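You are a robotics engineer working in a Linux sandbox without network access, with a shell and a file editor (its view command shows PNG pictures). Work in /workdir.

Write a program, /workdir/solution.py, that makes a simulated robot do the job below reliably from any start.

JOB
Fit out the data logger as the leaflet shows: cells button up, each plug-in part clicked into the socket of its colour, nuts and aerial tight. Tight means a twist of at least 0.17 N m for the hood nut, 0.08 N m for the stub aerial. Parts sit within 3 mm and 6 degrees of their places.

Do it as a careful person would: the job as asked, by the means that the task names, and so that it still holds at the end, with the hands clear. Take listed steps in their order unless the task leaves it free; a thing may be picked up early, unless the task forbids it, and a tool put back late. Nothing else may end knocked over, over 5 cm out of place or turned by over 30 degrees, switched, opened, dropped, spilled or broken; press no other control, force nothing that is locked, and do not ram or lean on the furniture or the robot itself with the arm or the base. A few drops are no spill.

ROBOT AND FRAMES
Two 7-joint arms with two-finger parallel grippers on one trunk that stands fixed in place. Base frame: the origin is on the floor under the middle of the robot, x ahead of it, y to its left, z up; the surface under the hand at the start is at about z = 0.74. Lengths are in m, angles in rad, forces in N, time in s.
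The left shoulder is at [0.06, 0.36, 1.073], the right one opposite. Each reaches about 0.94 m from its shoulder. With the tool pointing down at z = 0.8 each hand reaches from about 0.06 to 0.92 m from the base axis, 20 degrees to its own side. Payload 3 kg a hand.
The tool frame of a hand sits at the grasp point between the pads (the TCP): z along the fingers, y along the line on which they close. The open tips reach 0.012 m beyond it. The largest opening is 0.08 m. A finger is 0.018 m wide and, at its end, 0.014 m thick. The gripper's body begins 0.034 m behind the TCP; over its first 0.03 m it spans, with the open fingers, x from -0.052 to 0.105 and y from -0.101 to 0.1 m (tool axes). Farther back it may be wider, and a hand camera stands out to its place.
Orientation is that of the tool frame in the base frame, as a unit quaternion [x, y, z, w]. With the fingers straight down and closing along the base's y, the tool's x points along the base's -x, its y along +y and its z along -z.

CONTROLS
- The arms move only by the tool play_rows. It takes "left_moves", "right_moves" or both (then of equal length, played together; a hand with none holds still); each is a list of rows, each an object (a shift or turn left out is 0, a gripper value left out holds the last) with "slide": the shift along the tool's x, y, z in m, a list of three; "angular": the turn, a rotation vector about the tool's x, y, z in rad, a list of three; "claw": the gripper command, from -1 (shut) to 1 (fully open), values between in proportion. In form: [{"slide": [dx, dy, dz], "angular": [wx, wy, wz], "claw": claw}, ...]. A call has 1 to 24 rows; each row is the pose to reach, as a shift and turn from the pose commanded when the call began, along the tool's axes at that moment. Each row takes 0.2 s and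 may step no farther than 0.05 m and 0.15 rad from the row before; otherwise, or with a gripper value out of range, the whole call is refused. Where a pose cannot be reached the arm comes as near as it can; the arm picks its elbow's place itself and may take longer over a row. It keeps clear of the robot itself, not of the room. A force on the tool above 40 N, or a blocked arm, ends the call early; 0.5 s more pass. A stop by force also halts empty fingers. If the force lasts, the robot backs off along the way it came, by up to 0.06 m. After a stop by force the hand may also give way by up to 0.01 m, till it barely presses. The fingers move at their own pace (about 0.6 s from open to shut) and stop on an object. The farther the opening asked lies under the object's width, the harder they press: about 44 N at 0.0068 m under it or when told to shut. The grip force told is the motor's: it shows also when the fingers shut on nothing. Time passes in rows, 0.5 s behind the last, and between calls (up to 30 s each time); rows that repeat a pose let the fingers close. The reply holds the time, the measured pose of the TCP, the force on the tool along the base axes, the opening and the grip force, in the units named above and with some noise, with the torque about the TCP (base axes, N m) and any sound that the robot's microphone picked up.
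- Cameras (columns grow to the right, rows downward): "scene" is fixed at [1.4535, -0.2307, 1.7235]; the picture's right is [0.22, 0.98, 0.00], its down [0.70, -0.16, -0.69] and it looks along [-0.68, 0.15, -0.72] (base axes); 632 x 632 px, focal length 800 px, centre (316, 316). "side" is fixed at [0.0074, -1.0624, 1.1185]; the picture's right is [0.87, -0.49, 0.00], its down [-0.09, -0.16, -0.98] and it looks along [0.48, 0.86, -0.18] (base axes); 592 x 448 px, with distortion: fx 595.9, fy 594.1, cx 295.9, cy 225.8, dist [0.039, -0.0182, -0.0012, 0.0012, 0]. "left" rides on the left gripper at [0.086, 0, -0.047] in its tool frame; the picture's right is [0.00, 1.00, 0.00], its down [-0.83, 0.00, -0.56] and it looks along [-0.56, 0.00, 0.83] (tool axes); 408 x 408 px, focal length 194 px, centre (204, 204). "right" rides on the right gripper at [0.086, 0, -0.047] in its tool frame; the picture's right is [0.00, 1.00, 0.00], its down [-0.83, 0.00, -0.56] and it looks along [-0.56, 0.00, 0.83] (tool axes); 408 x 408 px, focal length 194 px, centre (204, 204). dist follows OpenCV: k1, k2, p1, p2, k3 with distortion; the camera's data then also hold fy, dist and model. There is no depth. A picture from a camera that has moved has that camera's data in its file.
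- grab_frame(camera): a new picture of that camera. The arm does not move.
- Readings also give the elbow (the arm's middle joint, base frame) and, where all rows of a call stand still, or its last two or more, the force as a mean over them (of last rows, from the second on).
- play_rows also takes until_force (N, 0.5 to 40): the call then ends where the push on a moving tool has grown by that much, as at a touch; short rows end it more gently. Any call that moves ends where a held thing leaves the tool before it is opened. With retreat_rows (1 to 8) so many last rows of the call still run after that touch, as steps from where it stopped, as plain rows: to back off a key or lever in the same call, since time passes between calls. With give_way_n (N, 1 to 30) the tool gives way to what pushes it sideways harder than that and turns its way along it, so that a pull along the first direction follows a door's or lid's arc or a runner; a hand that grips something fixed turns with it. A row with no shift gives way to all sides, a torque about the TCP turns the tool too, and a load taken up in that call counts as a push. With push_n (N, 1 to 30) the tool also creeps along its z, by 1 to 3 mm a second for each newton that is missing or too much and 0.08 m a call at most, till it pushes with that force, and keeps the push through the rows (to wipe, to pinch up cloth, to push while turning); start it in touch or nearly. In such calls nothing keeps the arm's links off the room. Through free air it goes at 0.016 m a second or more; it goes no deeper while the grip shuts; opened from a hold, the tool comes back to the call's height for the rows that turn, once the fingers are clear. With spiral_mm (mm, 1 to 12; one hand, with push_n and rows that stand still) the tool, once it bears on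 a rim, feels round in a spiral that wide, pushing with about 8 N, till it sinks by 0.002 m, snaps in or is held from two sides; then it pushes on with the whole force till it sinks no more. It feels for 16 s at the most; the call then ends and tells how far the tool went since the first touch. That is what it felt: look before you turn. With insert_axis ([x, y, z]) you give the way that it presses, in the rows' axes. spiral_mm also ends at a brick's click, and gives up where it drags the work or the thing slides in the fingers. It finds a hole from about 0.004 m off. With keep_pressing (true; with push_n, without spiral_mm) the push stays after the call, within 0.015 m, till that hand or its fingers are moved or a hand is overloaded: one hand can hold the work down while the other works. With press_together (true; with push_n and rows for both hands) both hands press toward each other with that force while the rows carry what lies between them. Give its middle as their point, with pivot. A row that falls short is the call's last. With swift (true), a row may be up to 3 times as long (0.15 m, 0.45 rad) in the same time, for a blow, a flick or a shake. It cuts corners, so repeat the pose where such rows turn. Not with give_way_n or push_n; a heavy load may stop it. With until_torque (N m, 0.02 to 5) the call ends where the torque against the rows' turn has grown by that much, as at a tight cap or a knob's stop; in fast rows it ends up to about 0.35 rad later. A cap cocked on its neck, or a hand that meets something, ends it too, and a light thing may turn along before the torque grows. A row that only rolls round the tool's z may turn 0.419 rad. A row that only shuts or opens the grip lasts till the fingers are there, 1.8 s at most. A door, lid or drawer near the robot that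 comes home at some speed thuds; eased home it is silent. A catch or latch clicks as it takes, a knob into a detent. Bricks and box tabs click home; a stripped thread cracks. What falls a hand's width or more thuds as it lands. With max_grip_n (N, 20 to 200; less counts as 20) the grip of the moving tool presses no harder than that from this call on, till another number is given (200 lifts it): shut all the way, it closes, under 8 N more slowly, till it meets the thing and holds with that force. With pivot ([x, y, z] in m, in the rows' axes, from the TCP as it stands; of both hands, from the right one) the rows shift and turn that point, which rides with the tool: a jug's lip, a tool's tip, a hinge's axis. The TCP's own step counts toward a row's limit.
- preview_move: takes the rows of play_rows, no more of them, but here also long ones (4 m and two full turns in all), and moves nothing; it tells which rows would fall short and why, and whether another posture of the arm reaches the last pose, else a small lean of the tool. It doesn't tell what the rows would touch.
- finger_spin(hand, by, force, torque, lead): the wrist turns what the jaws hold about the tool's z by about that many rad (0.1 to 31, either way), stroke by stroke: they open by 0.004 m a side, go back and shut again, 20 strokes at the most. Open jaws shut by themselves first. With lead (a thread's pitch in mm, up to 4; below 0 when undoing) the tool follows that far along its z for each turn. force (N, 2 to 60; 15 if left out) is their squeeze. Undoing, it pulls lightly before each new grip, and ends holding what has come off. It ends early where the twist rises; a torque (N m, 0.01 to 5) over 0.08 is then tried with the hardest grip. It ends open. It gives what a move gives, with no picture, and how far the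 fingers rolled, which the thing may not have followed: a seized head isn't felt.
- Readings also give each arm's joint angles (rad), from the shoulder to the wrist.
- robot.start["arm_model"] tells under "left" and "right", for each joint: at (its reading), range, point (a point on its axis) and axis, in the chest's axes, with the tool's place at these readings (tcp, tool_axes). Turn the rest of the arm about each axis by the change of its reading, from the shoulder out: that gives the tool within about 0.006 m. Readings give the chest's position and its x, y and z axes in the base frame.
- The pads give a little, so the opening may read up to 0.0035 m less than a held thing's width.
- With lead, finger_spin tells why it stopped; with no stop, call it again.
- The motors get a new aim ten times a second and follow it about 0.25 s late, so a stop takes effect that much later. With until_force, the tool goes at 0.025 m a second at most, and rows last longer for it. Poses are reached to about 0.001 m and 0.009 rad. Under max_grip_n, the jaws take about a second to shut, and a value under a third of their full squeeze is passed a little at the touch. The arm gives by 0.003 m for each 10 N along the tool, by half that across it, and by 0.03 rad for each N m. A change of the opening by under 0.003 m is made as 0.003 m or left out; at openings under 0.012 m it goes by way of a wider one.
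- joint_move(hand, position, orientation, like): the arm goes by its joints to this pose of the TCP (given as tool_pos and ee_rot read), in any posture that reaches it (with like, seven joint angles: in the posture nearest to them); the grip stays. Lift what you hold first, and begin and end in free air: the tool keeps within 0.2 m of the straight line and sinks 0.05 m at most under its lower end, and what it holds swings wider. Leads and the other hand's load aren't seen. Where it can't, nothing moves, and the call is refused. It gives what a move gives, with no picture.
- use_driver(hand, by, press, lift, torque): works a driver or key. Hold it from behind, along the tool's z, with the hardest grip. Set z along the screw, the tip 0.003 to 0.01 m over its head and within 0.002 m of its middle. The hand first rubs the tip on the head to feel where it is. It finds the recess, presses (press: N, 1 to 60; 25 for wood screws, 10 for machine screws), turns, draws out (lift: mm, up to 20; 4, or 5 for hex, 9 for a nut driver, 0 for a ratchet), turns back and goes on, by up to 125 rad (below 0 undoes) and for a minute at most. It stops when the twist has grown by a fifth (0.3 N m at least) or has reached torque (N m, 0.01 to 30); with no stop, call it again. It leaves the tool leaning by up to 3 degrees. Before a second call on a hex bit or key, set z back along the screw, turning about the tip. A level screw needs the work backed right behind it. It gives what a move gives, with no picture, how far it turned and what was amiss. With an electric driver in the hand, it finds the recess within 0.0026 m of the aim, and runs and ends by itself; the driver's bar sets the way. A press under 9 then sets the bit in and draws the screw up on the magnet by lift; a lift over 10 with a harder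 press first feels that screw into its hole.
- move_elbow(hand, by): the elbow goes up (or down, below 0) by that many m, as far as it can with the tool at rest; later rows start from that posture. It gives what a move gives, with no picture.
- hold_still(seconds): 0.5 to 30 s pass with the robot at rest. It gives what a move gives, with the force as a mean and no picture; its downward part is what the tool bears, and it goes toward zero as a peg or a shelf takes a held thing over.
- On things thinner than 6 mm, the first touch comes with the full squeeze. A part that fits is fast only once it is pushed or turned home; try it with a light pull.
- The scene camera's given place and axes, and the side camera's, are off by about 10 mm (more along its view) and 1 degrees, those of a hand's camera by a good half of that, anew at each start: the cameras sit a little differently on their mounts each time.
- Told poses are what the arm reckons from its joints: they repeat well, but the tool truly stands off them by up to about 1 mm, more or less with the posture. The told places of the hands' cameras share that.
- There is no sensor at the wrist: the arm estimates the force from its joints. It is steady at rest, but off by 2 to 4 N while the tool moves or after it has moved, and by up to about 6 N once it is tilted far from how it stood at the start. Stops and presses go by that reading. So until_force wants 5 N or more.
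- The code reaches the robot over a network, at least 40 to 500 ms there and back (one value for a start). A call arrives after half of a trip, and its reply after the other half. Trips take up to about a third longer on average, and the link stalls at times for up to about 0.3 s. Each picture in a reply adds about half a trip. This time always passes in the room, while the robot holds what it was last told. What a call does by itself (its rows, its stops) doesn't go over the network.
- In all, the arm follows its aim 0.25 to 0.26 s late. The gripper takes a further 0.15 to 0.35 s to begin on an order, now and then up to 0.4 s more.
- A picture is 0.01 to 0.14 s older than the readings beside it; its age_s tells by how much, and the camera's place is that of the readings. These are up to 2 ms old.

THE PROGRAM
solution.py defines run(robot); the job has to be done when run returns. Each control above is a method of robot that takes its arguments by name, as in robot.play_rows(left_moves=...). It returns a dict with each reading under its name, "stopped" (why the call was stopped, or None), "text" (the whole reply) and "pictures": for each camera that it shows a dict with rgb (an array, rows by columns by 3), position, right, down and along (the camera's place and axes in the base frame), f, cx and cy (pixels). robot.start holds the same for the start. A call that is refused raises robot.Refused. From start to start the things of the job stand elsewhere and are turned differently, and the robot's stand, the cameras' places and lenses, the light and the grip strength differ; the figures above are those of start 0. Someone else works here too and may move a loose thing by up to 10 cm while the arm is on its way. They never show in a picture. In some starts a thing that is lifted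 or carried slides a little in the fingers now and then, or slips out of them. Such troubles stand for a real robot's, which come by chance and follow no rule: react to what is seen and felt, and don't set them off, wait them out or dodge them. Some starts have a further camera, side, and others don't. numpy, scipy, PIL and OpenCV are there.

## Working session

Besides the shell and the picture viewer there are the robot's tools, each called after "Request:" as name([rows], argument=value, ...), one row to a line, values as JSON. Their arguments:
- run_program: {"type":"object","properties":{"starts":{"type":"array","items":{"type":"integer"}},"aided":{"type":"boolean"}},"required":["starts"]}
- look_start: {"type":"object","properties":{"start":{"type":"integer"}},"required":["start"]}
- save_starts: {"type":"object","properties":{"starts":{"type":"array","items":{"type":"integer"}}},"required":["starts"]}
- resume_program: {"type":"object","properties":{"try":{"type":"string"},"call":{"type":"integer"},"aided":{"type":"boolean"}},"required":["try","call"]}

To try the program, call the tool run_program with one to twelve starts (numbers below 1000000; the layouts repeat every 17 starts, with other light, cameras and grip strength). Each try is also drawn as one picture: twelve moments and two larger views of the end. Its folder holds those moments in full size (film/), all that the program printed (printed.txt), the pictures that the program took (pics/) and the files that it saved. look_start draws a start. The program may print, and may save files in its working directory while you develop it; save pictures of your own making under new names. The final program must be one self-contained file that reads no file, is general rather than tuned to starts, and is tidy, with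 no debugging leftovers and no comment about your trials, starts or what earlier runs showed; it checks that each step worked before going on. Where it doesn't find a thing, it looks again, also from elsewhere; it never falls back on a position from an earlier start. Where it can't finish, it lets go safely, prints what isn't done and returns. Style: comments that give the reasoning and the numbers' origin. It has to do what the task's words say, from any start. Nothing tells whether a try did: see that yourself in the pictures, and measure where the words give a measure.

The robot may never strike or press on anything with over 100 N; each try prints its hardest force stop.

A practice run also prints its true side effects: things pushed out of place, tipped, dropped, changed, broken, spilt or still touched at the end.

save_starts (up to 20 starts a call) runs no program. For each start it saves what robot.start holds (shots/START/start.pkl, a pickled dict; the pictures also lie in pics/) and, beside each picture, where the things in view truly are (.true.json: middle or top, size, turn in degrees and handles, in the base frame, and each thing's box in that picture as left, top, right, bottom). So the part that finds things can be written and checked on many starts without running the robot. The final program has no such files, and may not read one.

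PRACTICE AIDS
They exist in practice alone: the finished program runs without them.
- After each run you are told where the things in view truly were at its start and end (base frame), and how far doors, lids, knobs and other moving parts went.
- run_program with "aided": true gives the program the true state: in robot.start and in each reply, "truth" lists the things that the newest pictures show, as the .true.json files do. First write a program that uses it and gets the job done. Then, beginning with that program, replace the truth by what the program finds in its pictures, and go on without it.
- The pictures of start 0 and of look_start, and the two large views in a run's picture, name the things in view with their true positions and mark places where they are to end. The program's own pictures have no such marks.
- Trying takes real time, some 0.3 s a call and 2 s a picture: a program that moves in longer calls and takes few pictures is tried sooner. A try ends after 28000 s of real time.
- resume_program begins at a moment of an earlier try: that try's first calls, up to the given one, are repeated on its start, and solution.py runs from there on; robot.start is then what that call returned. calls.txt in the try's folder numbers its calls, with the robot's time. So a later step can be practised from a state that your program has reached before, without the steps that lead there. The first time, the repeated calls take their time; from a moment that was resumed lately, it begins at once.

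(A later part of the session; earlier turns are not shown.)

```bash
cd /workdir && cat src/d_vision.py src/e_arms.py src/f_calib.py
```

```text
# ---------------------------------------------------------------- pictures

# Each material in logarithms, against the bare table beside it: brightness, its spread,
# redness (red over green) and blueness (blue over the other two). Measured in close-ups.
COLOURS = {"mat": (-0.6, 0.16, -0.1, 0.22), "table": (-0.02, 0.1, 0, 0), "clear": (-0.5, 0.6, -0.03, 0.08),
           "white": (0.05, 0.22, 0, 0.02), "silver": (-0.25, 0.35, 0, 0.02), "black": (-1.1, 0.3, -0.01, 0.06),
           "red": (-0.5, 0.3, 0.78, -0.42), "yellow": (-0.25, 0.3, 0.12, -0.92),
           "blue": (-0.25, 0.3, -0.41, 0.56), "pink": (-0.15, 0.3, 0.46, 0.09),
           "purple": (-0.75, 0.3, 0.27, 0.48), "orange": (-0.45, 0.3, 0.42, -0.77),
           "gold": (-0.1, 0.4, 0.15, -0.6), "green": (-0.75, 0.3, -0.6, -0.05)}


class Thing:
    """A shape at a pose in the base frame."""

    def __init__(self, shape, pose):
        self.shape, self.pose = shape, pose

    @property
    def place(self):
        return self.pose[:3, 3]

    def pieces(self):
        """The corners of each solid."""
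        return [carry(self.pose, solid.corners) for solid in self.shape.solids]

    def hides(self, points, eye):
        back = inverse(self.pose)
        return self.shape.hides(carry(back, points), carry(back, eye))


def pieces_of(things):
    return [corners for thing in things for corners in thing.pieces()]


def sample(image, pixels):
    """The image's values between its pixels, for an array of rows of (column, row) pairs."""
    return cv2.remap(image, pixels.astype(np.float32), None, cv2.INTER_LINEAR,
                     borderMode=cv2.BORDER_REPLICATE)


class View:
    """A picture from a hand camera."""

    def __init__(self, arm, picture):
        self.arm = arm
        # The camera's told axes have more digits than the tool's quaternion.
        axes = told_pose(picture)[:3, :3] @ arm.told_mount[:3, :3].T
        self.tool = frame(arm.pose[:3, 3], axes)
        self.hand = Thing(hand_shape(round(arm.width * 1e4)), self.tool)
        self.f, self.centre = picture["f"], np.array([picture["cx"], picture["cy"]]) - 0.5
        self.rgb = cv2.GaussianBlur(np.asarray(picture["rgb"], np.float32), (0, 0), 0.7)
        self.size = np.array(self.rgb.shape[1::-1])

    @property
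    def camera(self):
        return self.tool @ self.arm.mount

    @property
    def eye(self):
        return self.camera[:3, 3]

    def pixels(self, local):
        """Where points given in the camera's frame show."""
        return local[..., :2] / np.maximum(local[..., 2:], 5 * MM) * self.f + self.centre

    def project(self, points):
        return self.pixels(carry(inverse(self.camera), points))

    def within(self, pixels, border=4):
        return np.all((pixels > border) & (pixels < self.size - 1 - border), -1)

    def outline(self, corners):
        """The pixel outline of a convex piece, cut off where it reaches behind the camera."""
        local = carry(inverse(self.camera), corners) - 10 * MM * Z
        ahead, behind = local[local[:, 2] > 0], local[local[:, 2] <= 0, None]
        cuts = ahead + (behind - ahead) * ahead[:, 2:] / (ahead[:, 2:] - behind[..., 2:])
        pixels = self.pixels(np.vstack([ahead, cuts.reshape(-1, 3)]) + 10 * MM * Z)
        return cv2.convexHull(np.round(pixels).astype(np.int32)) if len(ahead) else -np.ones((3, 2), np.int32)

    def nearest_edges(self, points, tangents, reach):
        """Looks across each projected edge point for the edge in the picture.

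        Gives the direction looked along, how many pixels off the edge lies and how sure it is.
        """
        pixels = self.project(points)
        along = unit(self.project(points + 0.1 * MM * tangents) - pixels)
        across = along[:, ::-1] * (-1, 1)
        steps = np.arange(-reach - 1, reach + 1.01, 0.5)
        line = pixels[:, None] + steps[:, None] * across[:, None]
        profile = sum(sample(self.rgb, line + k * along[:, None]) for k in (-1, 0, 1)) / 3
        slope = np.linalg.norm(profile[:, 2:] - profile[:, :-2], axis=2)
        # The same contrast makes a smaller step in a dark place.
        strength = slope[:, 1:-1] / (0.04 * profile[:, 2:-2].mean(2) + 4)
        peak = (slope[:, 1:-1] >= slope[:, 2:]) & (slope[:, 1:-1] > slope[:, :-2])
        merit = peak * strength / (strength + 2) * np.exp(-(steps[2:-2] / reach) ** 2)
        rows, best = np.arange(len(points)), merit.argmax(1)
        before, top, after = (slope[rows, best + k] for k in range(3))
        fine = np.clip(0.25 * (before - after) / np.minimum(before - 2 * top + after, -1e-6), -1, 1)
        strength = strength[rows, best] * peak[rows, best]
        return across, steps[best + 2] + fine, strength ** 2 / (strength ** 2 + 1)


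def edge_equations(thing, view, reach, screens):
    """For each visible edge point: its place, its pixel shift per metre, its offset and weight."""
    shape, eye = thing.shape, view.eye
    seen, outline = shape.visible_edges(carry(inverse(thing.pose), eye))
    points = carry(thing.pose, shape.points[seen])
    keep = view.within(view.project(points))
    for screen in screens:
        if screen is not thing:
            keep &= ~screen.hides(points, eye)
    seen, outline, points = seen[keep], outline[keep], points[keep]
    if not len(seen):
        return points, points, np.zeros(0), np.zeros(0)
    tangents = shape.tangents[seen] @ thing.pose[:3, :3].T
    across, offsets, sure = view.nearest_edges(points, tangents, reach)
    local = carry(inverse(view.camera), points)
    rates = np.c_[across, -np.sum(across * local[:, :2], 1) / local[:, 2]] * view.f / local[:, 2:]
    # Neighbouring points share their errors: a stretch of about six pixels counts once.
    stretch = shape.lengths[seen] * np.linalg.norm(np.cross(tangents, unit(points - eye)), axis=1)
    weights = sure * np.where(outline, 1, 0.5) * np.minimum(stretch * view.f / local[:, 2] / 6, 1)
    return points, rates @ view.camera[:3, :3].T, offsets, weights


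def robust_step(rows, offsets, weights, prior, drift, reach):
    """Least squares that discounts stray edges; prior and drift hold the unknowns near their start."""
    step = np.zeros(len(drift))
    for _ in range(6):
        trust = weights / (1 + ((offsets - rows @ step) / (0.3 * reach)) ** 2) / 0.5 ** 2
        step = np.linalg.solve(rows.T @ (rows * trust[:, None]) + prior,
                               rows.T @ (offsets * trust) - prior @ drift)
    return step


def leeway(shifts, turns, axes=np.eye(3)):
    """Information matrix of a pose that may be off by so many mm and degrees along these axes."""
    sigmas = np.r_[np.broadcast_to(shifts, 3) * MM, np.broadcast_to(turns, 3) * DEG]
    both = np.kron(np.eye(2), axes)
    return both @ np.diag(sigmas ** -2.0) @ both.T


def fit_edges(thing, views, prior, screens=(), reaches=(3, 2, 1.5), anchor=None):
    """Moves the thing until its edges lie on those in the pictures."""
    anchor = thing.pose if anchor is None else anchor
    for reach in reaches:
        found = [edge_equations(thing, view, reach, [view.hand, *screens]) for view in views]
        points, rates, offsets, weights = map(np.concatenate, zip(*found))
        rows = np.c_[rates, np.cross(points - thing.pose[:3, 3], rates)]
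        step = robust_step(rows, offsets, weights, prior, difference(thing.pose, anchor), reach)
        thing.pose = nudged(thing.pose, step)


def fit_mount(arm, base, views):
    """Fits the camera's place on the hand, and the base's pose, to the base and the pads.

    Gives how many pixels the edges are typically off afterwards.
    """
    prior = np.zeros((12, 12))
    prior[:6, :6], prior[6:, 6:] = leeway(20, (0.05, 0.05, 5)), leeway(10, 1.5)
    anchor = base.pose
    for reach in (6, 5, 4, 3, 2, 2, 1.5, 1.5):
        found = []
        for view, on_hand in itertools.product(views, (False, True)):
            thing = view.hand if on_hand else base
            points, rates, offsets, weights = edge_equations(thing, view, reach, [view.hand])
            of_base = np.c_[rates, np.cross(points - base.pose[:3, 3], rates)] * (not on_hand)
            of_mount = -np.c_[rates, np.cross(points - view.eye, rates)]
            found.append((np.c_[of_base, of_mount @ np.kron(np.eye(2), view.tool[:3, :3])],
                          offsets, weights))
        drift = np.r_[difference(base.pose, anchor), difference(arm.mount, arm.told_mount)]
        rows, offsets, weights = map(np.concatenate, zip(*found))
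        step = robust_step(rows, offsets, weights, prior, drift, reach)
        base.pose, arm.mount = nudged(base.pose, step[:6]), nudged(arm.mount, step[6:])
    return np.average(abs(offsets), weights=weights)


# ---------------------------------------------------------------- arms

class Trouble(Exception):
    """A step went wrong in a way that a fresh look and another attempt may mend.

    Where a part has gone from its place, the trouble comes with it, at its last known pose.
    """

    def __init__(self, what, gone=None):
        super().__init__(what)
        self.gone = gone


class Fall(Trouble):
    """A part has slipped out of the fingers."""


class NoWay(Trouble):
    """The arm has not set out, as it has no clear way or the robot has refused the call."""


WIDEST = 80 * MM
TOUCH = 8          # N; the force reading wanders by up to 6 N
LEAST_BEND = 0.8   # the elbow is straight at 0.47 rad; this leaves a centimetre of reach spare


def told_pose(picture):
    axes = np.transpose([picture["right"], picture["down"], picture["along"]])
    return frame(picture["position"], Rotation.from_matrix(axes).as_matrix())


def lean_and_yaw(pose):
    """Splits a hand's attitude into a turn about the vertical and then a lean from straight down."""
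    lean = swing(-Z, pose[:3, 2])
    return turn_of(lean), heading((lean.T @ pose[:3, :3] @ DOWN)[:, 0])


def is_near(goal, pose, within):
    error = difference(goal, pose)
    return np.linalg.norm(error[:3]) < within and np.linalg.norm(error[3:]) < within / 0.12


class Arm:
    """One arm: its readings, its kinematics and its moves."""

    def __init__(self, rig, name):
        self.rig, self.name = rig, name
        self.side = 1 if name == "left" else -1
        start = rig.reading
        model = start["arm_model"][name]
        chest = frame(start["chest position"], np.transpose(start["chest axes"]))
        self.at = np.array(model["at"])
        # Near the end of the last joint the arm would swing its elbow out to help, so keep well off.
        self.lowest, self.highest = np.transpose(model["range"]) + np.outer((1, -1), [0.08] * 6 + [0.3])
        self.pivots = carry(chest, model["point"])
        self.axes = unit(np.array(model["axis"]) @ chest[:3, :3].T)
        axes = Rotation.from_matrix(np.transpose(model["tool_axes"])).as_matrix()
        self.tool_at = chest @ frame(model["tcp"], axes)
        self.shoulder = self.pivots[1]
        self.told_mount = inverse(self.pose) @ told_pose(start["pictures"][name])
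        self.mount = self.told_mount   # the camera in the tool frame, until it is calibrated
        self.light = None   # the bare table's tones in its camera
        # The part in the fingers, its pose in the tool frame and the opening when it was taken.
        self.held = self.hold = self.held_width = None

    def read(self, what):
        return np.array(self.rig.reading[f"{self.name}_{what}"])

    @property
    def pose(self):
        return frame(self.read("tool_pos"), Rotation.from_quat(self.read("ee_rot")).as_matrix())

    @property
    def width(self):
        return float(self.read("width"))

    def to_wrist(self, pose):
        return pose[:3, 3] - 0.2 * pose[:3, 2] - self.shoulder

    def wound_yaw(self, pose):
        """The hand's yaw, counted the way round that the last joint can go."""
        middle = heading(self.to_wrist(pose)) + self.side * (self.lowest[6] + self.highest[6]) / 2
        return middle + wrapped(lean_and_yaw(pose)[1] - middle)

    def forward(self, joints):
        """The tool's pose and Jacobian at these joint angles."""
        moved, axes, pivots = np.eye(4), [], []
        for axis, pivot, angle in zip(self.axes, self.pivots, joints - self.at):
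            axes.append(moved[:3, :3] @ axis)
            pivots.append(carry(moved, pivot))
            rotation = turn(axis * angle)
            moved = moved @ frame(pivot - rotation @ pivot, rotation)
        pose = moved @ self.tool_at
        return pose, np.hstack([np.cross(axes, pose[:3, 3] - pivots), axes]).T

    def solve(self, pose):
        """Joint angles for a pose with the elbow up; None if it is out of reach."""
        reach = self.to_wrist(pose)
        if np.linalg.norm(reach) > 0.85 or np.hypot(*reach[:2]) < 0.2:
            return None
        bearing = heading(reach)
        joints = np.array([-self.side * bearing, 0.2, 0, 2, 0, 1, self.side * (self.wound_yaw(pose) - bearing)])
        for _ in range(30):
            joints = np.clip(joints, self.lowest, self.highest)
            reached, jacobian = self.forward(joints)
            error = difference(pose, reached)
            if np.linalg.norm(error[:3]) < 1 * MM and np.linalg.norm(error[3:]) < 0.01:
                return joints if joints[3] > LEAST_BEND else None
            # The third joint swings the elbow out sideways, so it is used least.
            freedom = jacobian * np.array([1, 1, 0.05, 1, 1, 1, 1])
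            step = freedom.T @ np.linalg.solve(freedom @ jacobian.T + 1e-4 * np.eye(6), error)
            joints = joints + step * min(1, 0.4 / abs(step).max())
        return None

    def play(self, rows, **options):
        """Plays rows and gives why they stopped; only where options ask for a stop is that no trouble."""
        why = self.rig.call("play_rows", **{f"{self.name}_moves": rows}, **options)
        if why and not options:
            raise Trouble(why)
        return why

    def rows_to(self, goal, speed):
        way = inverse(self.pose) @ goal
        slide, angular = way[:3, 3], turn_of(way)
        # Rows take 0.2 s and may turn 0.15 rad; the first and the last are half as long.
        count = int(max(np.linalg.norm(slide) / (0.2 * speed), np.linalg.norm(angular) / 0.1)) + 1
        return [dict(slide=(t * slide).tolist(), angular=(t * angular).tolist())
                for t in np.r_[spread(min(count, 23), 1), 1]]

    def move(self, goal, speed=0.2, **options):
        """Goes straight to a goal nearby; gives why it stopped, where options ask for a stop."""
        why = self.play(self.rows_to(goal, speed), **options)
        if not why and not is_near(goal, self.pose, 6 * MM):
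            raise Trouble(f"the {self.name} arm fell short")
        return why

    def feel_to(self, goal):
        """Moves gently, and raises if the hand meets something before it is all but there."""
        if self.move(goal, until_force=TOUCH) and distance(goal, self.pose) > 2.5 * MM:
            raise Trouble(f"the {self.name} hand met something")

    def push(self, goal, force):
        """Pushes down toward the goal with a force.

        The arm yields by 0.3 mm per N, so it aims deeper. At 5 mm/s the stop's lag adds only 4 N.
        """
        deeper = shift(z=-(0.3 * force + 2) * MM) @ goal
        if not self.play(self.rows_to(deeper, 0.005), until_force=force):
            # Only a stop takes the load off by itself.
            self.play([{"slide": (inverse(deeper) @ self.pose)[:3, 3].tolist()}])

    def feel_round(self):
        """Seeks the hole under a part that stands on its rim."""
        self.play([{}] * 8, push_n=10, spiral_mm=4, insert_axis=(-self.pose[2, :3]).tolist())

    def jiggle(self):
        """Circles and twists a wide part under a light push, so that it drops over a lip or a pin.

        The play there is about 1 mm, and the arm yields by nearly as much again.
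        """
        rows = [dict(slide=[1.7 * MM * np.cos(angle), 1.7 * MM * np.sin(angle), 0],
                     angular=[0, 0, 1 * DEG * np.sin(1.5 * angle)]) for angle in np.arange(22) * 4 * np.pi / 22]
        self.play(rows + [{}, {}], push_n=10)

    def unwind(self):
        """Rolls the open hand till its last joint is in the middle of its range."""
        way = (self.lowest[6] + self.highest[6]) / 2 - self.read("joint angles")[6]
        self.move(self.pose @ spin(-self.side * way * Z))

    def swing_to(self, goal):
        """Goes by the joints into the elbow-up posture; over long ways, rows let the elbow drift."""
        joints = self.solve(goal)
        if joints is None:
            raise NoWay(f"the {self.name} arm can't reach so far")
        why = self.rig.call("joint_move", hand=self.name, position=goal[:3, 3].tolist(), like=joints.tolist(),
                            orientation=Rotation.from_matrix(goal[:3, :3]).as_quat().tolist())
        if why:
            raise Trouble(why)

    def withdraw(self):
        """Goes straight up in one row, as pressing may leave the commanded pose well too deep."""
        self.play([{"slide": (48 * MM * self.pose[2, :3]).tolist()}])

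    def open(self, opening):
        self.held = None
        if abs(opening - self.width) > 2 * MM:
            self.play([{"claw": min(1, 2 * opening / WIDEST - 1)}])

    def release(self):
        self.open(self.width + 10 * MM)
        self.withdraw()

    def shut(self):
        # A limit above the full squeeze takes nothing from it, but the jaws meet the part gently.
        self.play([{"claw": -1}], max_grip_n=80)

    def take(self, part, hold):
        self.held, self.hold, self.held_width = part, hold, self.width

    def check_grip(self):
        """Raises if the fingers have closed further on the held part."""
        if self.held and self.width < self.held_width - 3 * MM:
            part, self.held = self.held, None
            self.rig.call("hold_still", seconds=1)   # time enough for empty fingers to shut
            if self.width > 2 * MM:
                self.take(part, self.hold)
                raise Trouble(f"the {part.name} has twisted in the fingers")
            part.pose = self.pose @ self.hold
            raise Fall(f"the {part.name} has left the fingers", part)


class Rig:
    """The robot: both arms and the newest readings."""

    def __init__(self, robot):
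        self.robot, self.reading = robot, robot.start
        self.clicks = 0   # how many have been heard
        self.arms = [Arm(self, "left"), Arm(self, "right")]

    def call(self, control, **arguments):
        """Gives why the call was stopped, or an empty text."""
        try:
            self.reading = getattr(self.robot, control)(**arguments)
        except self.robot.Refused as refusal:
            raise NoWay(f"{control} was refused ({refusal})") from None
        self.clicks += "snap" in self.reading["text"].partition("heard:")[2]
        for arm in self.arms:
            arm.check_grip()
        return self.reading["stopped"] or ""

    def other(self, arm):
        return self.arms[arm is self.arms[0]]


# ---------------------------------------------------------------- finding the kit

BASE_MATCH = 0.35   # the base matches its drawing by 0.4 to 0.7, other things by 0.25 at most
PAINT = dict(mat=(60, 75, 95), white=(150, 150, 145), black=(35, 35, 35), orange=(150, 80, 30),
             silver=(130, 130, 130))   # roughly how the base's materials show, in RGB


def relief(rgb):
    """Local contrast in brightness and in blueness, which the light hardly changes."""
    logs = np.log(rgb + 8)
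    both = np.dstack([logs.mean(2), 1.5 * (logs[..., 2] - logs[..., 0])])
    return np.tanh(2 * (both - cv2.GaussianBlur(both, (0, 0), 7)))


def rough_kit(view):
    """Slides a drawing of the base over the picture, redrawn as from above; gives (match, pose)."""
    step, reach = 3 * MM, 160
    level = TABLE_Z + MAT_THICKNESS
    origin = np.array([0.65, 0.0]) - reach * step
    grid = np.dstack(np.meshgrid(*[np.arange(2 * reach)] * 2)) * step + origin
    pixels = view.project(np.dstack([grid, np.full(grid.shape[:2], level + 16 * MM)]))
    plan = sample(view.rgb, pixels)
    plan = relief(plan) * view.within(pixels, 0)[..., None]
    best = (-1, None)
    for yaw in np.arange(-30, 31, 3) * DEG:
        drawing = np.full((121, 81, 3), PAINT["mat"], np.float32)
        for solid in BASE.solids:
            corners = carry(spin(yaw * Z), solid.upper)[:, :2] / step + (40, 60)
            cv2.fillConvexPoly(drawing, np.round(corners * 8).astype(np.int32),
                               PAINT[solid.colour], shift=3)
        match = cv2.matchTemplate(plan, relief(cv2.GaussianBlur(drawing, (0, 0), 1)), cv2.TM_CCOEFF_NORMED)
        _, top, _, corner = cv2.minMaxLoc(match)
        if top > best[0]:
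            best = top, frame((*origin + step * np.add(corner, (40, 60)), level), turn(yaw * Z))
    return best


def rough_mount(arm, views):
    """Shifts the camera on the hand until the dark pads lie where they show in all the views."""
    grey = cv2.GaussianBlur(np.mean([np.log(v.rgb.mean(2) + 8) for v in views], 0), (0, 0), 1)
    view, pads = views[0], views[0].hand.shape
    seen, outline = pads.visible_edges(arm.mount[:3, 3])
    seen = seen[outline]
    outward = unit(pads.one[seen] + pads.other[seen]) * 0.8 * MM
    best = arm.mount
    for span, count in ((14 * MM, 15), (2 * MM, 9)):
        shifts = np.array(list(itertools.product(np.linspace(-span, span, count), repeat=3)))
        inside, outside = (
            sample(grey, view.pixels((points - best[:3, 3] - shifts[:, None]) @ best[:3, :3]))
            for points in (pads.points[seen] - outward, pads.points[seen] + outward))
        best = shift(*shifts[np.tanh(2 * (outside - inside)).sum(1).argmax()]) @ best
    arm.mount = best
```

```bash
cd /workdir && cat src/g_search.py
```

```text
# ---------------------------------------------------------------- finding the loose parts

TONES = np.array([[1 / 3, 1 / 3, 1 / 3], [1, -1, 0], [-0.5, -0.5, 1]], np.float32)
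NAMES = list(COLOURS)
# What else a surface of a colour may look like, in shade or with a gloss.
LOOKALIKES = {"white": ("silver",), "black": ("silver",), "green": ("white", "silver")}
EDGE_WORTH = 4 * MM   # a length of edge counts as much as a strip of colour this wide
CHANCE = np.random.default_rng(0)


def presence(kind):
    """The quality from which a part counts as seen.

    A bare place has about 0 and a part 0.3 to 0.6; a pale part on the pale table has half of that.
    """
    return 0.09 if kind.is_pale else 0.15


class Part(Thing):
    """A loose thing of a known kind."""

    def __init__(self, kind, pose):
        super().__init__(kind.shape, pose)
        self.kind, self.name = kind, kind.name
        self.moves = 0     # how often it has been put down elsewhere
        self.quality = 0   # how clearly it showed last
        self.step = None   # in which it was fitted


class HeightMap:
    """The highest point over each square millimetre of the table."""

    ORIGIN, SIZE = np.array([0.1, -0.8]), np.array([1100, 1600])

    def __init__(self, kit, pieces, margin=0.0):
        """Each piece, given by its corners, grows by the margin sideways and by half of it upward."""
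        self.heights = np.full(self.SIZE[::-1], kit[2, 3] - MAT_THICKNESS, np.float32)
        pieces = [carry(kit, MAT.corners)] + [corners + margin / 2 * Z for corners in pieces]
        for corners in sorted(pieces, key=lambda corners: corners[:, 2].max()):
            outline = cv2.convexHull(np.round((corners[:, :2] - self.ORIGIN) / MM).astype(np.int32))
            cv2.fillConvexPoly(self.heights, outline, corners[:, 2].max())
            if margin:
                cv2.polylines(self.heights, [outline], True, corners[:, 2].max(), round(2 * margin / MM))

    def under(self, points):
        cells = np.clip((points[..., :2] - self.ORIGIN) / MM + 0.5, 0, self.SIZE - 1).astype(int)
        return self.heights[cells[..., 1], cells[..., 0]]

    def air(self, points):
        """How far the lowest of the points is above what lies under it."""
        return np.min(points[..., 2] - self.under(points), -1)


def misfit(tones, name):
    """Negative log-likelihood of each pixel under a colour: its own share, and the colour's breadth."""
    light, spread_of_light, *tint = COLOURS[name]
    depth = np.hypot(*tint)
    hue = np.array(tint, np.float32) / depth if depth else np.array([0, 1], np.float32)
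    # Shading and gloss change how deep a colour is much more than its hue.
    sigmas = spread_of_light, 0.035 + 0.17 * depth, 0.025 + 0.06 * depth
    squares = (((tones[..., 0] - light) / sigmas[0]) ** 2
               + ((tones[..., 1:] @ hue - depth) / sigmas[1]) ** 2
               + ((tones[..., 1] * hue[1] - tones[..., 2] * hue[0]) / sigmas[2]) ** 2)
    return 4.5 * np.log1p(squares / 6).astype(np.float32), np.log(np.prod(sigmas))


class Evidence:
    """How much each pixel of a view speaks for (up to 1) or against (-1) each colour and edge."""

    def __init__(self, view, kit, known):
        self.view = view
        width, height = view.size
        pixels = np.dstack(np.meshgrid(np.arange(width), np.arange(height)))
        camera = inverse(kit) @ view.camera
        rays = np.dstack([(pixels - view.centre) / view.f, np.ones((height, width))]) @ camera[:3, :3].T
        ground = camera[:3, 3] - rays * camera[2, 3] / np.minimum(rays[..., 2:], -1e-3)
        on_mat, on_table = MAT.gap(ground - 5 * MM * Z) < 0, TABLE.gap(ground - 15 * MM * Z) < 0
        hand = self.covered(view.hand.pieces())
        tones = self.tones(on_mat, on_table & ~hand & ~self.covered(pieces_of(known)))
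        own, breadths = zip(*(misfit(tones, name) for name in NAMES))
        misfits = np.dstack(own) + np.float32(breadths)
        near = np.ones((7, 7), np.uint8)
        bare = np.minimum(misfits[..., NAMES.index("mat")] + 9 * cv2.erode(np.uint8(~on_mat), near),
                          misfits[..., NAMES.index("table")] + 9 * cv2.erode(np.uint8(on_mat), near))
        rival = np.minimum(bare, misfits[..., NAMES.index("white"):].min(2) + 2)
        # A pixel that suits a colour well says little against it, even if it suits the table better.
        self.colours = np.tanh(np.maximum(rival[..., None] - misfits, -0.7 * np.dstack(own)) / 2)
        # The structure tensor, scaled so that a clear edge gives 0.7 across itself, a blank -0.3.
        dx, dy = (cv2.Sobel(tones, cv2.CV_32F, *order, scale=1 / 8) for order in ((1, 0), (0, 1)))
        tensor = np.dstack([np.sum(a * b, 2) for a, b in ((dx, dx), (dx, dy), (dy, dy))])
        tensor /= tensor[..., :1] + tensor[..., 2:] + 0.05 ** 2
        self.edges = cv2.GaussianBlur(tensor, (0, 0), 0.8) - np.float32([0.3, 0, 0.3])
        self.on_table = on_table
        self.weights = np.float32(~hand & view.within(pixels, 1)) * np.where(on_table, 1, 0.3)

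    def tones(self, on_mat, on_ground):
        """The picture's tones with the camera's cast, the exposure and soft shadows taken out."""
        tones = np.log(self.view.rgb + 8) @ TONES.T
        expected = np.where(on_mat[..., None], np.delete(COLOURS["mat"], 1), 0)
        offsets, arm = (tones - expected).astype(np.float32), self.view.arm
        if arm.light is None:
            table = on_ground & ~on_mat
            arm.light = np.median(offsets[table if table.mean() > 0.02 else on_ground], 0)
        # The hood may hide most of the mat; its tint gives it away.
        on_ground = on_ground & np.all(abs(offsets - arm.light)[..., 1:] < (0.07, 0.11), 2)
        if on_ground.mean() > 0.1:
            arm.light = np.median(offsets[on_ground], 0)
        offsets -= arm.light
        bare = on_ground & np.all(abs(offsets) < (0.5, 0.06, 0.08), 2)
        sums = np.dstack([offsets * bare[..., None], bare]).astype(np.float32)
        sums = cv2.GaussianBlur(cv2.resize(sums, (51, 51), interpolation=cv2.INTER_AREA), (0, 0), 3)
        shade = cv2.resize(sums[..., :3] / (sums[..., 3:] + 0.02), tones.shape[1::-1])
        return tones - arm.light - shade

    def covered(self, pieces):
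        mask = np.zeros(self.view.size[::-1], np.uint8)
        for corners in pieces:
            cv2.fillConvexPoly(mask, self.view.outline(corners), 1)
        return cv2.dilate(mask, np.ones((5, 5), np.uint8)) > 0

    def explain(self, thing):
        """Where a known thing shows, its own colours and edges are no evidence for another."""
        solids = list(zip(thing.shape.solids, thing.pieces()))
        masks = {colour: self.covered(corners for solid, corners in solids if solid.colour == colour)
                 for colour in {solid.colour for solid, _ in solids}}
        if "clear" in masks:   # the hood's top hides its far walls
            masks["clear"] &= ~masks["white"]
        for colour, mask in masks.items():
            for name in (colour, *LOOKALIKES.get(colour, ("white", "silver", "black"))):
                channel = self.colours[..., NAMES.index(name)]
                np.minimum(channel, 0, out=channel, where=mask)
            self.edges[mask & (self.weights > 0.4)] *= 0.5
            np.minimum(self.weights, 0.4, out=self.weights, where=mask)

    def lookup(self, pixels):
        """Flat indices of the pixels, and how much each of them counts."""
        column, row = np.moveaxis(np.clip(pixels + 0.5, 0, self.view.size - 1).astype(int), -1, 0)
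        index = row * self.view.size[0] + column
        return index, self.weights.ravel()[index]

    def in_sight(self, points, screens):
        return ~np.any([screen.hides(points, self.view.eye) for screen in screens], 0)

    def score(self, shape, poses, screens):
        """For each pose: the area that speaks for the shape there, and all the area in sight.

        What the screens hide of the shape in the first pose counts in none.
        """
        view = self.view
        if not view.within(view.project(poses[:, :3, 3]), -60).any():
            return np.zeros((2, len(poses)))
        skins, areas, edges, lengths = shape.aspects
        local = inverse(view.camera) @ poses
        axes, places = local[:, :3, :3].transpose(0, 2, 1), local[:, None, :3, 3]
        eyes = -(axes @ places.transpose(0, 2, 1))[..., 0] - shape.middle
        aspect = np.argmax(eyes @ DIRECTIONS.T, 1)
        skin, edge = skins[aspect], edges[aspect]
        index, seen = self.lookup(view.pixels(shape.skin[0][skin] @ axes + places))
        if screens:
            seen *= self.in_sight(carry(poses[0], shape.skin[0]), screens)[skin]
        colour = self.colours.reshape(-1, len(NAMES))[index, shape.skin[3][skin]]
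        total, whole = (areas[aspect] * np.sum(seen * value, 1) for value in (colour, 1))
        points = shape.points[edge] @ axes + places
        pixels = view.pixels(points)
        u, v = np.moveaxis(unit(view.pixels(points + 0.1 * MM * shape.tangents[edge] @ axes) - pixels), -1, 0)
        index, seen = self.lookup(pixels)
        if screens:
            seen *= self.in_sight(carry(poses[0], shape.points), screens)[edge]
        xx, xy, yy = np.moveaxis(self.edges.reshape(-1, 3)[index], -1, 0)
        across = xx * v * v - 2 * xy * u * v + yy * u * u
        worth = lengths[aspect] * EDGE_WORTH
        nearness = 0.2 / max(np.linalg.norm(eyes.mean(0)), 0.1)
        return nearness * np.array([total + worth * np.sum(seen * across, 1),
                                    whole + worth * np.sum(seen, 1)])


def frames(places, axes):
    poses = np.tile(np.eye(4), (len(places), 1, 1))
    poses[:, :3, 3], poses[:, :3, :3] = places, axes
    return poses


def all_nudged(poses, steps):
    return frames(poses[..., :3, 3] + steps[:, :3],
                  Rotation.from_rotvec(steps[:, 3:]).as_matrix() @ poses[..., :3, :3])


def apart(places, spacing):
    """The places without those that lie near an earlier one."""
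    return [place for i, place in enumerate(places)
            if np.all(np.linalg.norm(places[:i, :2] - place[:2], axis=1) > spacing)]


class Search:
    """Looks for parts in several views at once, among known things.

    No part lies lower than the floor. The roof is the top of all that is known: a part may lie on
    that, or stand in a cup or holder below it, but it hardly floats above it.
    """

    def __init__(self, views, kit, known, floor):
        self.views, self.kit, self.known = views, kit, list(known)
        self.grounds = floor, HeightMap(kit, pieces_of(thing for thing in known if thing.shape is not LEAFLET))
        self.evidence = [Evidence(view, kit, known) for view in views]

    def score(self, shape, poses, screens=()):
        return sum(evidence.score(shape, poses, screens) for evidence in self.evidence)

    def quality(self, part, screens=(), scrap=300 * MM ** 2, piece=None):
        """The share of what shows of the part that speaks for it; less where only a scrap shows."""
        total, whole = self.score(piece or part.kind.sign, part.pose[None], screens)[:, 0]
        return total / (whole + (2500 * MM ** 2 if part.kind.is_large else scrap))

    def blobs(self, kind, colour, height, ground, middle, reach):
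        """Places at a height over the ground where the views agree on a colour, best first."""
        steps = [np.arange(-r, r, 3 * MM) for r in np.broadcast_to(reach, 2)]
        points = np.dstack([*np.meshgrid(*steps), np.zeros((len(steps[1]), len(steps[0])))]) + middle
        points[..., 2] = ground.under(points) + height
        votes, voters = 0, 0
        for evidence in self.evidence:
            index, seen = evidence.lookup(evidence.view.project(points))
            votes += seen * evidence.colours.reshape(-1, len(NAMES))[index, NAMES.index(colour)]
            voters += seen
        votes = np.maximum(votes / (voters + 1.5), 0)
        # The leaflet shows all the parts too, and the things aside may have their colours.
        on_plan = carry(inverse(self.kit), points) * (1, 1, 0) - 8 * MM * Z
        votes[LEAFLET.solids[0].gap(on_plan) < 0] = 0
        if kind is not HOOD:
            votes[ASIDE.gap(on_plan) < 60 * MM] = 0
        votes = cv2.GaussianBlur(votes, (0, 0), 12 if kind is BOARD else 1.3)
        peaks = (votes > 0.04) & (votes == cv2.dilate(votes, np.ones((9, 9))))
        return points[peaks][np.argsort(-votes[peaks])]

    def airs(self, kind, poses):
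        """How high each pose lies above the floor and above the roof."""
        points = kind.sign.bulk @ poses[:, :3, :3].transpose(0, 2, 1) + poses[:, None, :3, 3]
        return [ground.air(points) - kind.perch for ground in self.grounds]

    def merit(self, kind, poses, falling=0):
        """Scores poses after lifting them out of the floor, or dropping them to floor (1) or roof (2).

        A part that leans or floats needs something under it, which is rare: that costs a share.
        """
        floor, roof = self.airs(kind, poses)
        sink = np.choose(falling, [np.minimum(floor, 0), floor, roof])
        poses[:, 2, 3] -= sink
        leaning = np.minimum(kind.lean(poses[:, 2, :3]) / (20 * DEG), 1)
        floating = np.maximum(roof - sink, 0) / (20 * MM)
        return self.score(kind.sign, poses)[0] * (1 - 0.12 * np.minimum(leaning + floating, 4))

    def climb(self, kind, poses):
        """Improves the best few poses by ever smaller random steps; gives the best."""
        floor, roof = self.airs(kind, poses)
        falling = np.repeat((1, 2), (len(poses), np.sum(roof < floor - 2 * MM)))
        poses = np.vstack([poses, poses[roof < floor - 2 * MM]])
        scores, climbers, radius = self.merit(kind, poses, falling), [], kind.sign.radius
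        for _ in range(5):   # five that differ in attitude by 40 degrees or more
            climbers.append(poses[scores.argmax()])
            scores[np.einsum("nij,ij->n", poses[:, :3, :3], climbers[-1][:3, :3]) > 2.5] = -np.inf
        climbers, count = np.array(climbers), 42
        sigmas = np.r_[[0.2 * radius] * 2, 3 * MM, [0.02 if kind.is_large else 0.25] * 2, 0.2]
        for size in np.geomspace(1, 2.5 * MM / radius, 16 if kind.is_large else 10):
            steps = CHANCE.normal(size=(len(climbers) * count, 6)) * size * sigmas
            steps[CHANCE.random(len(steps)) < 0.5, 3:5] = 0
            steps[::count] = 0
            tried = all_nudged(np.repeat(climbers, count, 0), steps)
            falling = np.resize((0, 1, 0, 1, 0, 2), len(tried))
            scores = self.merit(kind, tried, falling).reshape(-1, count)
            climbers = tried[scores.argmax(1) + count * np.arange(len(scores))]
            climbers = climbers[np.argsort(-scores.max(1))[:5 if size > 0.4 else 2]]
        return climbers[0]

    def around(self, kind, place):
        """The best pose of a kind near a place, trying each way that it can lie."""
        fine = 2 if kind is BOARD else 1   # being long and narrow, it has to be met more exactly
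        attitudes = [turn(yaw * Z) @ rest for rest in kind.rests for yaw in np.arange(0, 360, 20 / fine) * DEG
                     if yaw == 0 or not (kind.is_round and abs(rest[2, 2]) > 0.99)]
        steps = np.linspace(-0.5, 0.5, 4 * fine + 1)
        offsets = np.array([(x, y, 0) for x in steps for y in steps if np.hypot(x, y) < 0.6])
        places = place + offsets * kind.sign.radius
        return self.climb(kind, frames(np.repeat(places, len(attitudes), 0),
                                       np.tile(attitudes, (len(places), 1, 1))))

    def candidates(self, kind, wanted, middle, reach):
        """Likely poses for so many parts of a kind.

        Black has many false leads. A pale part may hardly show against the table, so it is also
        sought higher up, against what lies behind it, and beside every black tongue.
        """
        clues = [(kind.colour, kind.perch + 8 * MM)]
        clues += [(kind.colour, 22 * MM), ("black", 6 * MM)] * kind.is_pale
        count = 3 if kind.is_large else 4 if kind.is_pale else 8 if kind.colour == "black" else wanted + 1
        places = np.vstack([self.blobs(kind, *clue, ground, middle, reach)[:count]
                            for ground in self.grounds for clue in clues])
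        return [Part(kind, self.around(kind, place)) for place in apart(places, 8 * MM)]

    def find(self, kinds, middle, reach, phantoms=()):
        """Finds a part for each of the kinds; the clearest are taken first and then explained away.

        The hood may cover known things, so it is sought before these are explained away. The board
        bears the others' colours, so it comes next. Colours leave no doubt, black things differ in
        shape, pale ones come last. Phantoms proved not to be there before.
        """
        def rank(kind):
            return 0 if kind is BOARD else 3 if kind.is_pale else 2 if kind.colour == "black" else 1

        for evidence in self.evidence:
            evidence.weights *= evidence.on_table   # the room beyond the table has all colours
        known = list(self.known)
        found = self.choose([kind for kind in kinds if kind is HOOD], middle, reach, phantoms)
        for evidence, thing in itertools.product(self.evidence, known):
            evidence.explain(thing)
        for _, group in itertools.groupby(sorted((kind for kind in kinds if kind is not HOOD), key=rank), rank):
            found += self.choose(list(group), middle, reach, phantoms)
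        return found

    def choose(self, wanted, middle, reach, phantoms):
        """Finds parts of kinds that may be taken for each other, the best match first."""
        found, tried = [], [part for kind in dict.fromkeys(wanted)
                            for part in self.candidates(kind, wanted.count(kind), middle, reach)]
        while tried := [part for part in tried if part.kind in wanted]:
            part = tried.pop(np.argmax([self.merit(part.kind, part.pose[None])[0] for part in tried]))
            part.quality = self.quality(part)
            if part.kind in (CELL, CANISTER):   # their white caps may look just like the table
                part.quality = max(part.quality, 0.6 * self.quality(part, [part], piece=part.kind.body))
            if part.quality > presence(part.kind) and not any(
                    old.kind is part.kind and distance(old.pose, part.pose) < 8 * MM for old in phantoms):
                self.polish(part)
                found.append(part)
                wanted.remove(part.kind)
        return found

    def polish(self, part):
        """Fits a found part to the edges, lying flat if it nearly does, and adds it to the known."""
        kind = part.kind
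        if kind.is_large:
            self.rock(part)
        fit_edges(part, self.views, leeway(3, 10), self.known, (5, 3, 2) if kind.is_large else (2, 1.5))
        if kind.lean(part.pose[2, :3]) < (2 if kind.is_large else 7) * DEG:
            part.pose = levelled(kind, part.pose)
            fit_edges(part, self.views, leeway(2, (0.1, 0.1, 10)), self.known, (1.5,))
        self.known.append(part)
        for evidence in self.evidence:
            evidence.explain(part)

    def rock(self, part):
        """Finds how a large part leans, by tilting its whole outline about its sign."""
        pivot, sigmas = shift(*part.kind.sign.middle), np.r_[[4 * MM] * 3, 12 * DEG, 12 * DEG, 3 * DEG]
        for size in np.geomspace(1, 0.06, 8):
            steps = np.vstack([np.zeros(6), CHANCE.normal(size=(300, 6)) * sigmas * size])
            poses = all_nudged(part.pose @ pivot, steps) @ inverse(pivot)
            part.pose = poses[self.score(part.shape, poses)[0].argmax()]

    def track(self, part, shifts, turns, axes=np.eye(3)):
        """Follows a part that may be off by so many mm and degrees; gives its quality there."""
        anchor, prior, scrap = part.pose, leeway(shifts, turns, axes), 50 * MM ** 2
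        scatter, best = np.linalg.cholesky(np.linalg.inv(prior)), np.zeros(6)
        for size in (1.5, 0.7, 0.3):
            steps = best + np.vstack([np.zeros(6), CHANCE.normal(size=(300, 6)) @ scatter.T * size])
            totals, wholes = self.score(part.kind.sign, all_nudged(anchor, steps), self.known)
            best = steps[np.argmax(totals / (wholes[0] + scrap) - 0.008 * np.sum(steps @ prior * steps, 1))]
        part.pose = nudged(anchor, best)
        fit_edges(part, self.views, prior, self.known, anchor=anchor)
        part.quality = self.quality(part, self.known, scrap)
        return part.quality


def levelled(kind, pose):
    """The pose turned about its origin into the nearest way of lying still."""
    up = pose[2, :3]
    ups = [sign * rest[2] for rest in kind.rests for sign in (1, -1)]
    if kind.is_round:
        ups = [unit(up * (1, 1, 0)) * np.hypot(*rest[2, :2]) + rest[2, 2] * Z for rest in kind.rests]
    return pose @ frame(axes=swing(max(ups, key=lambda other: other @ up), up))
```

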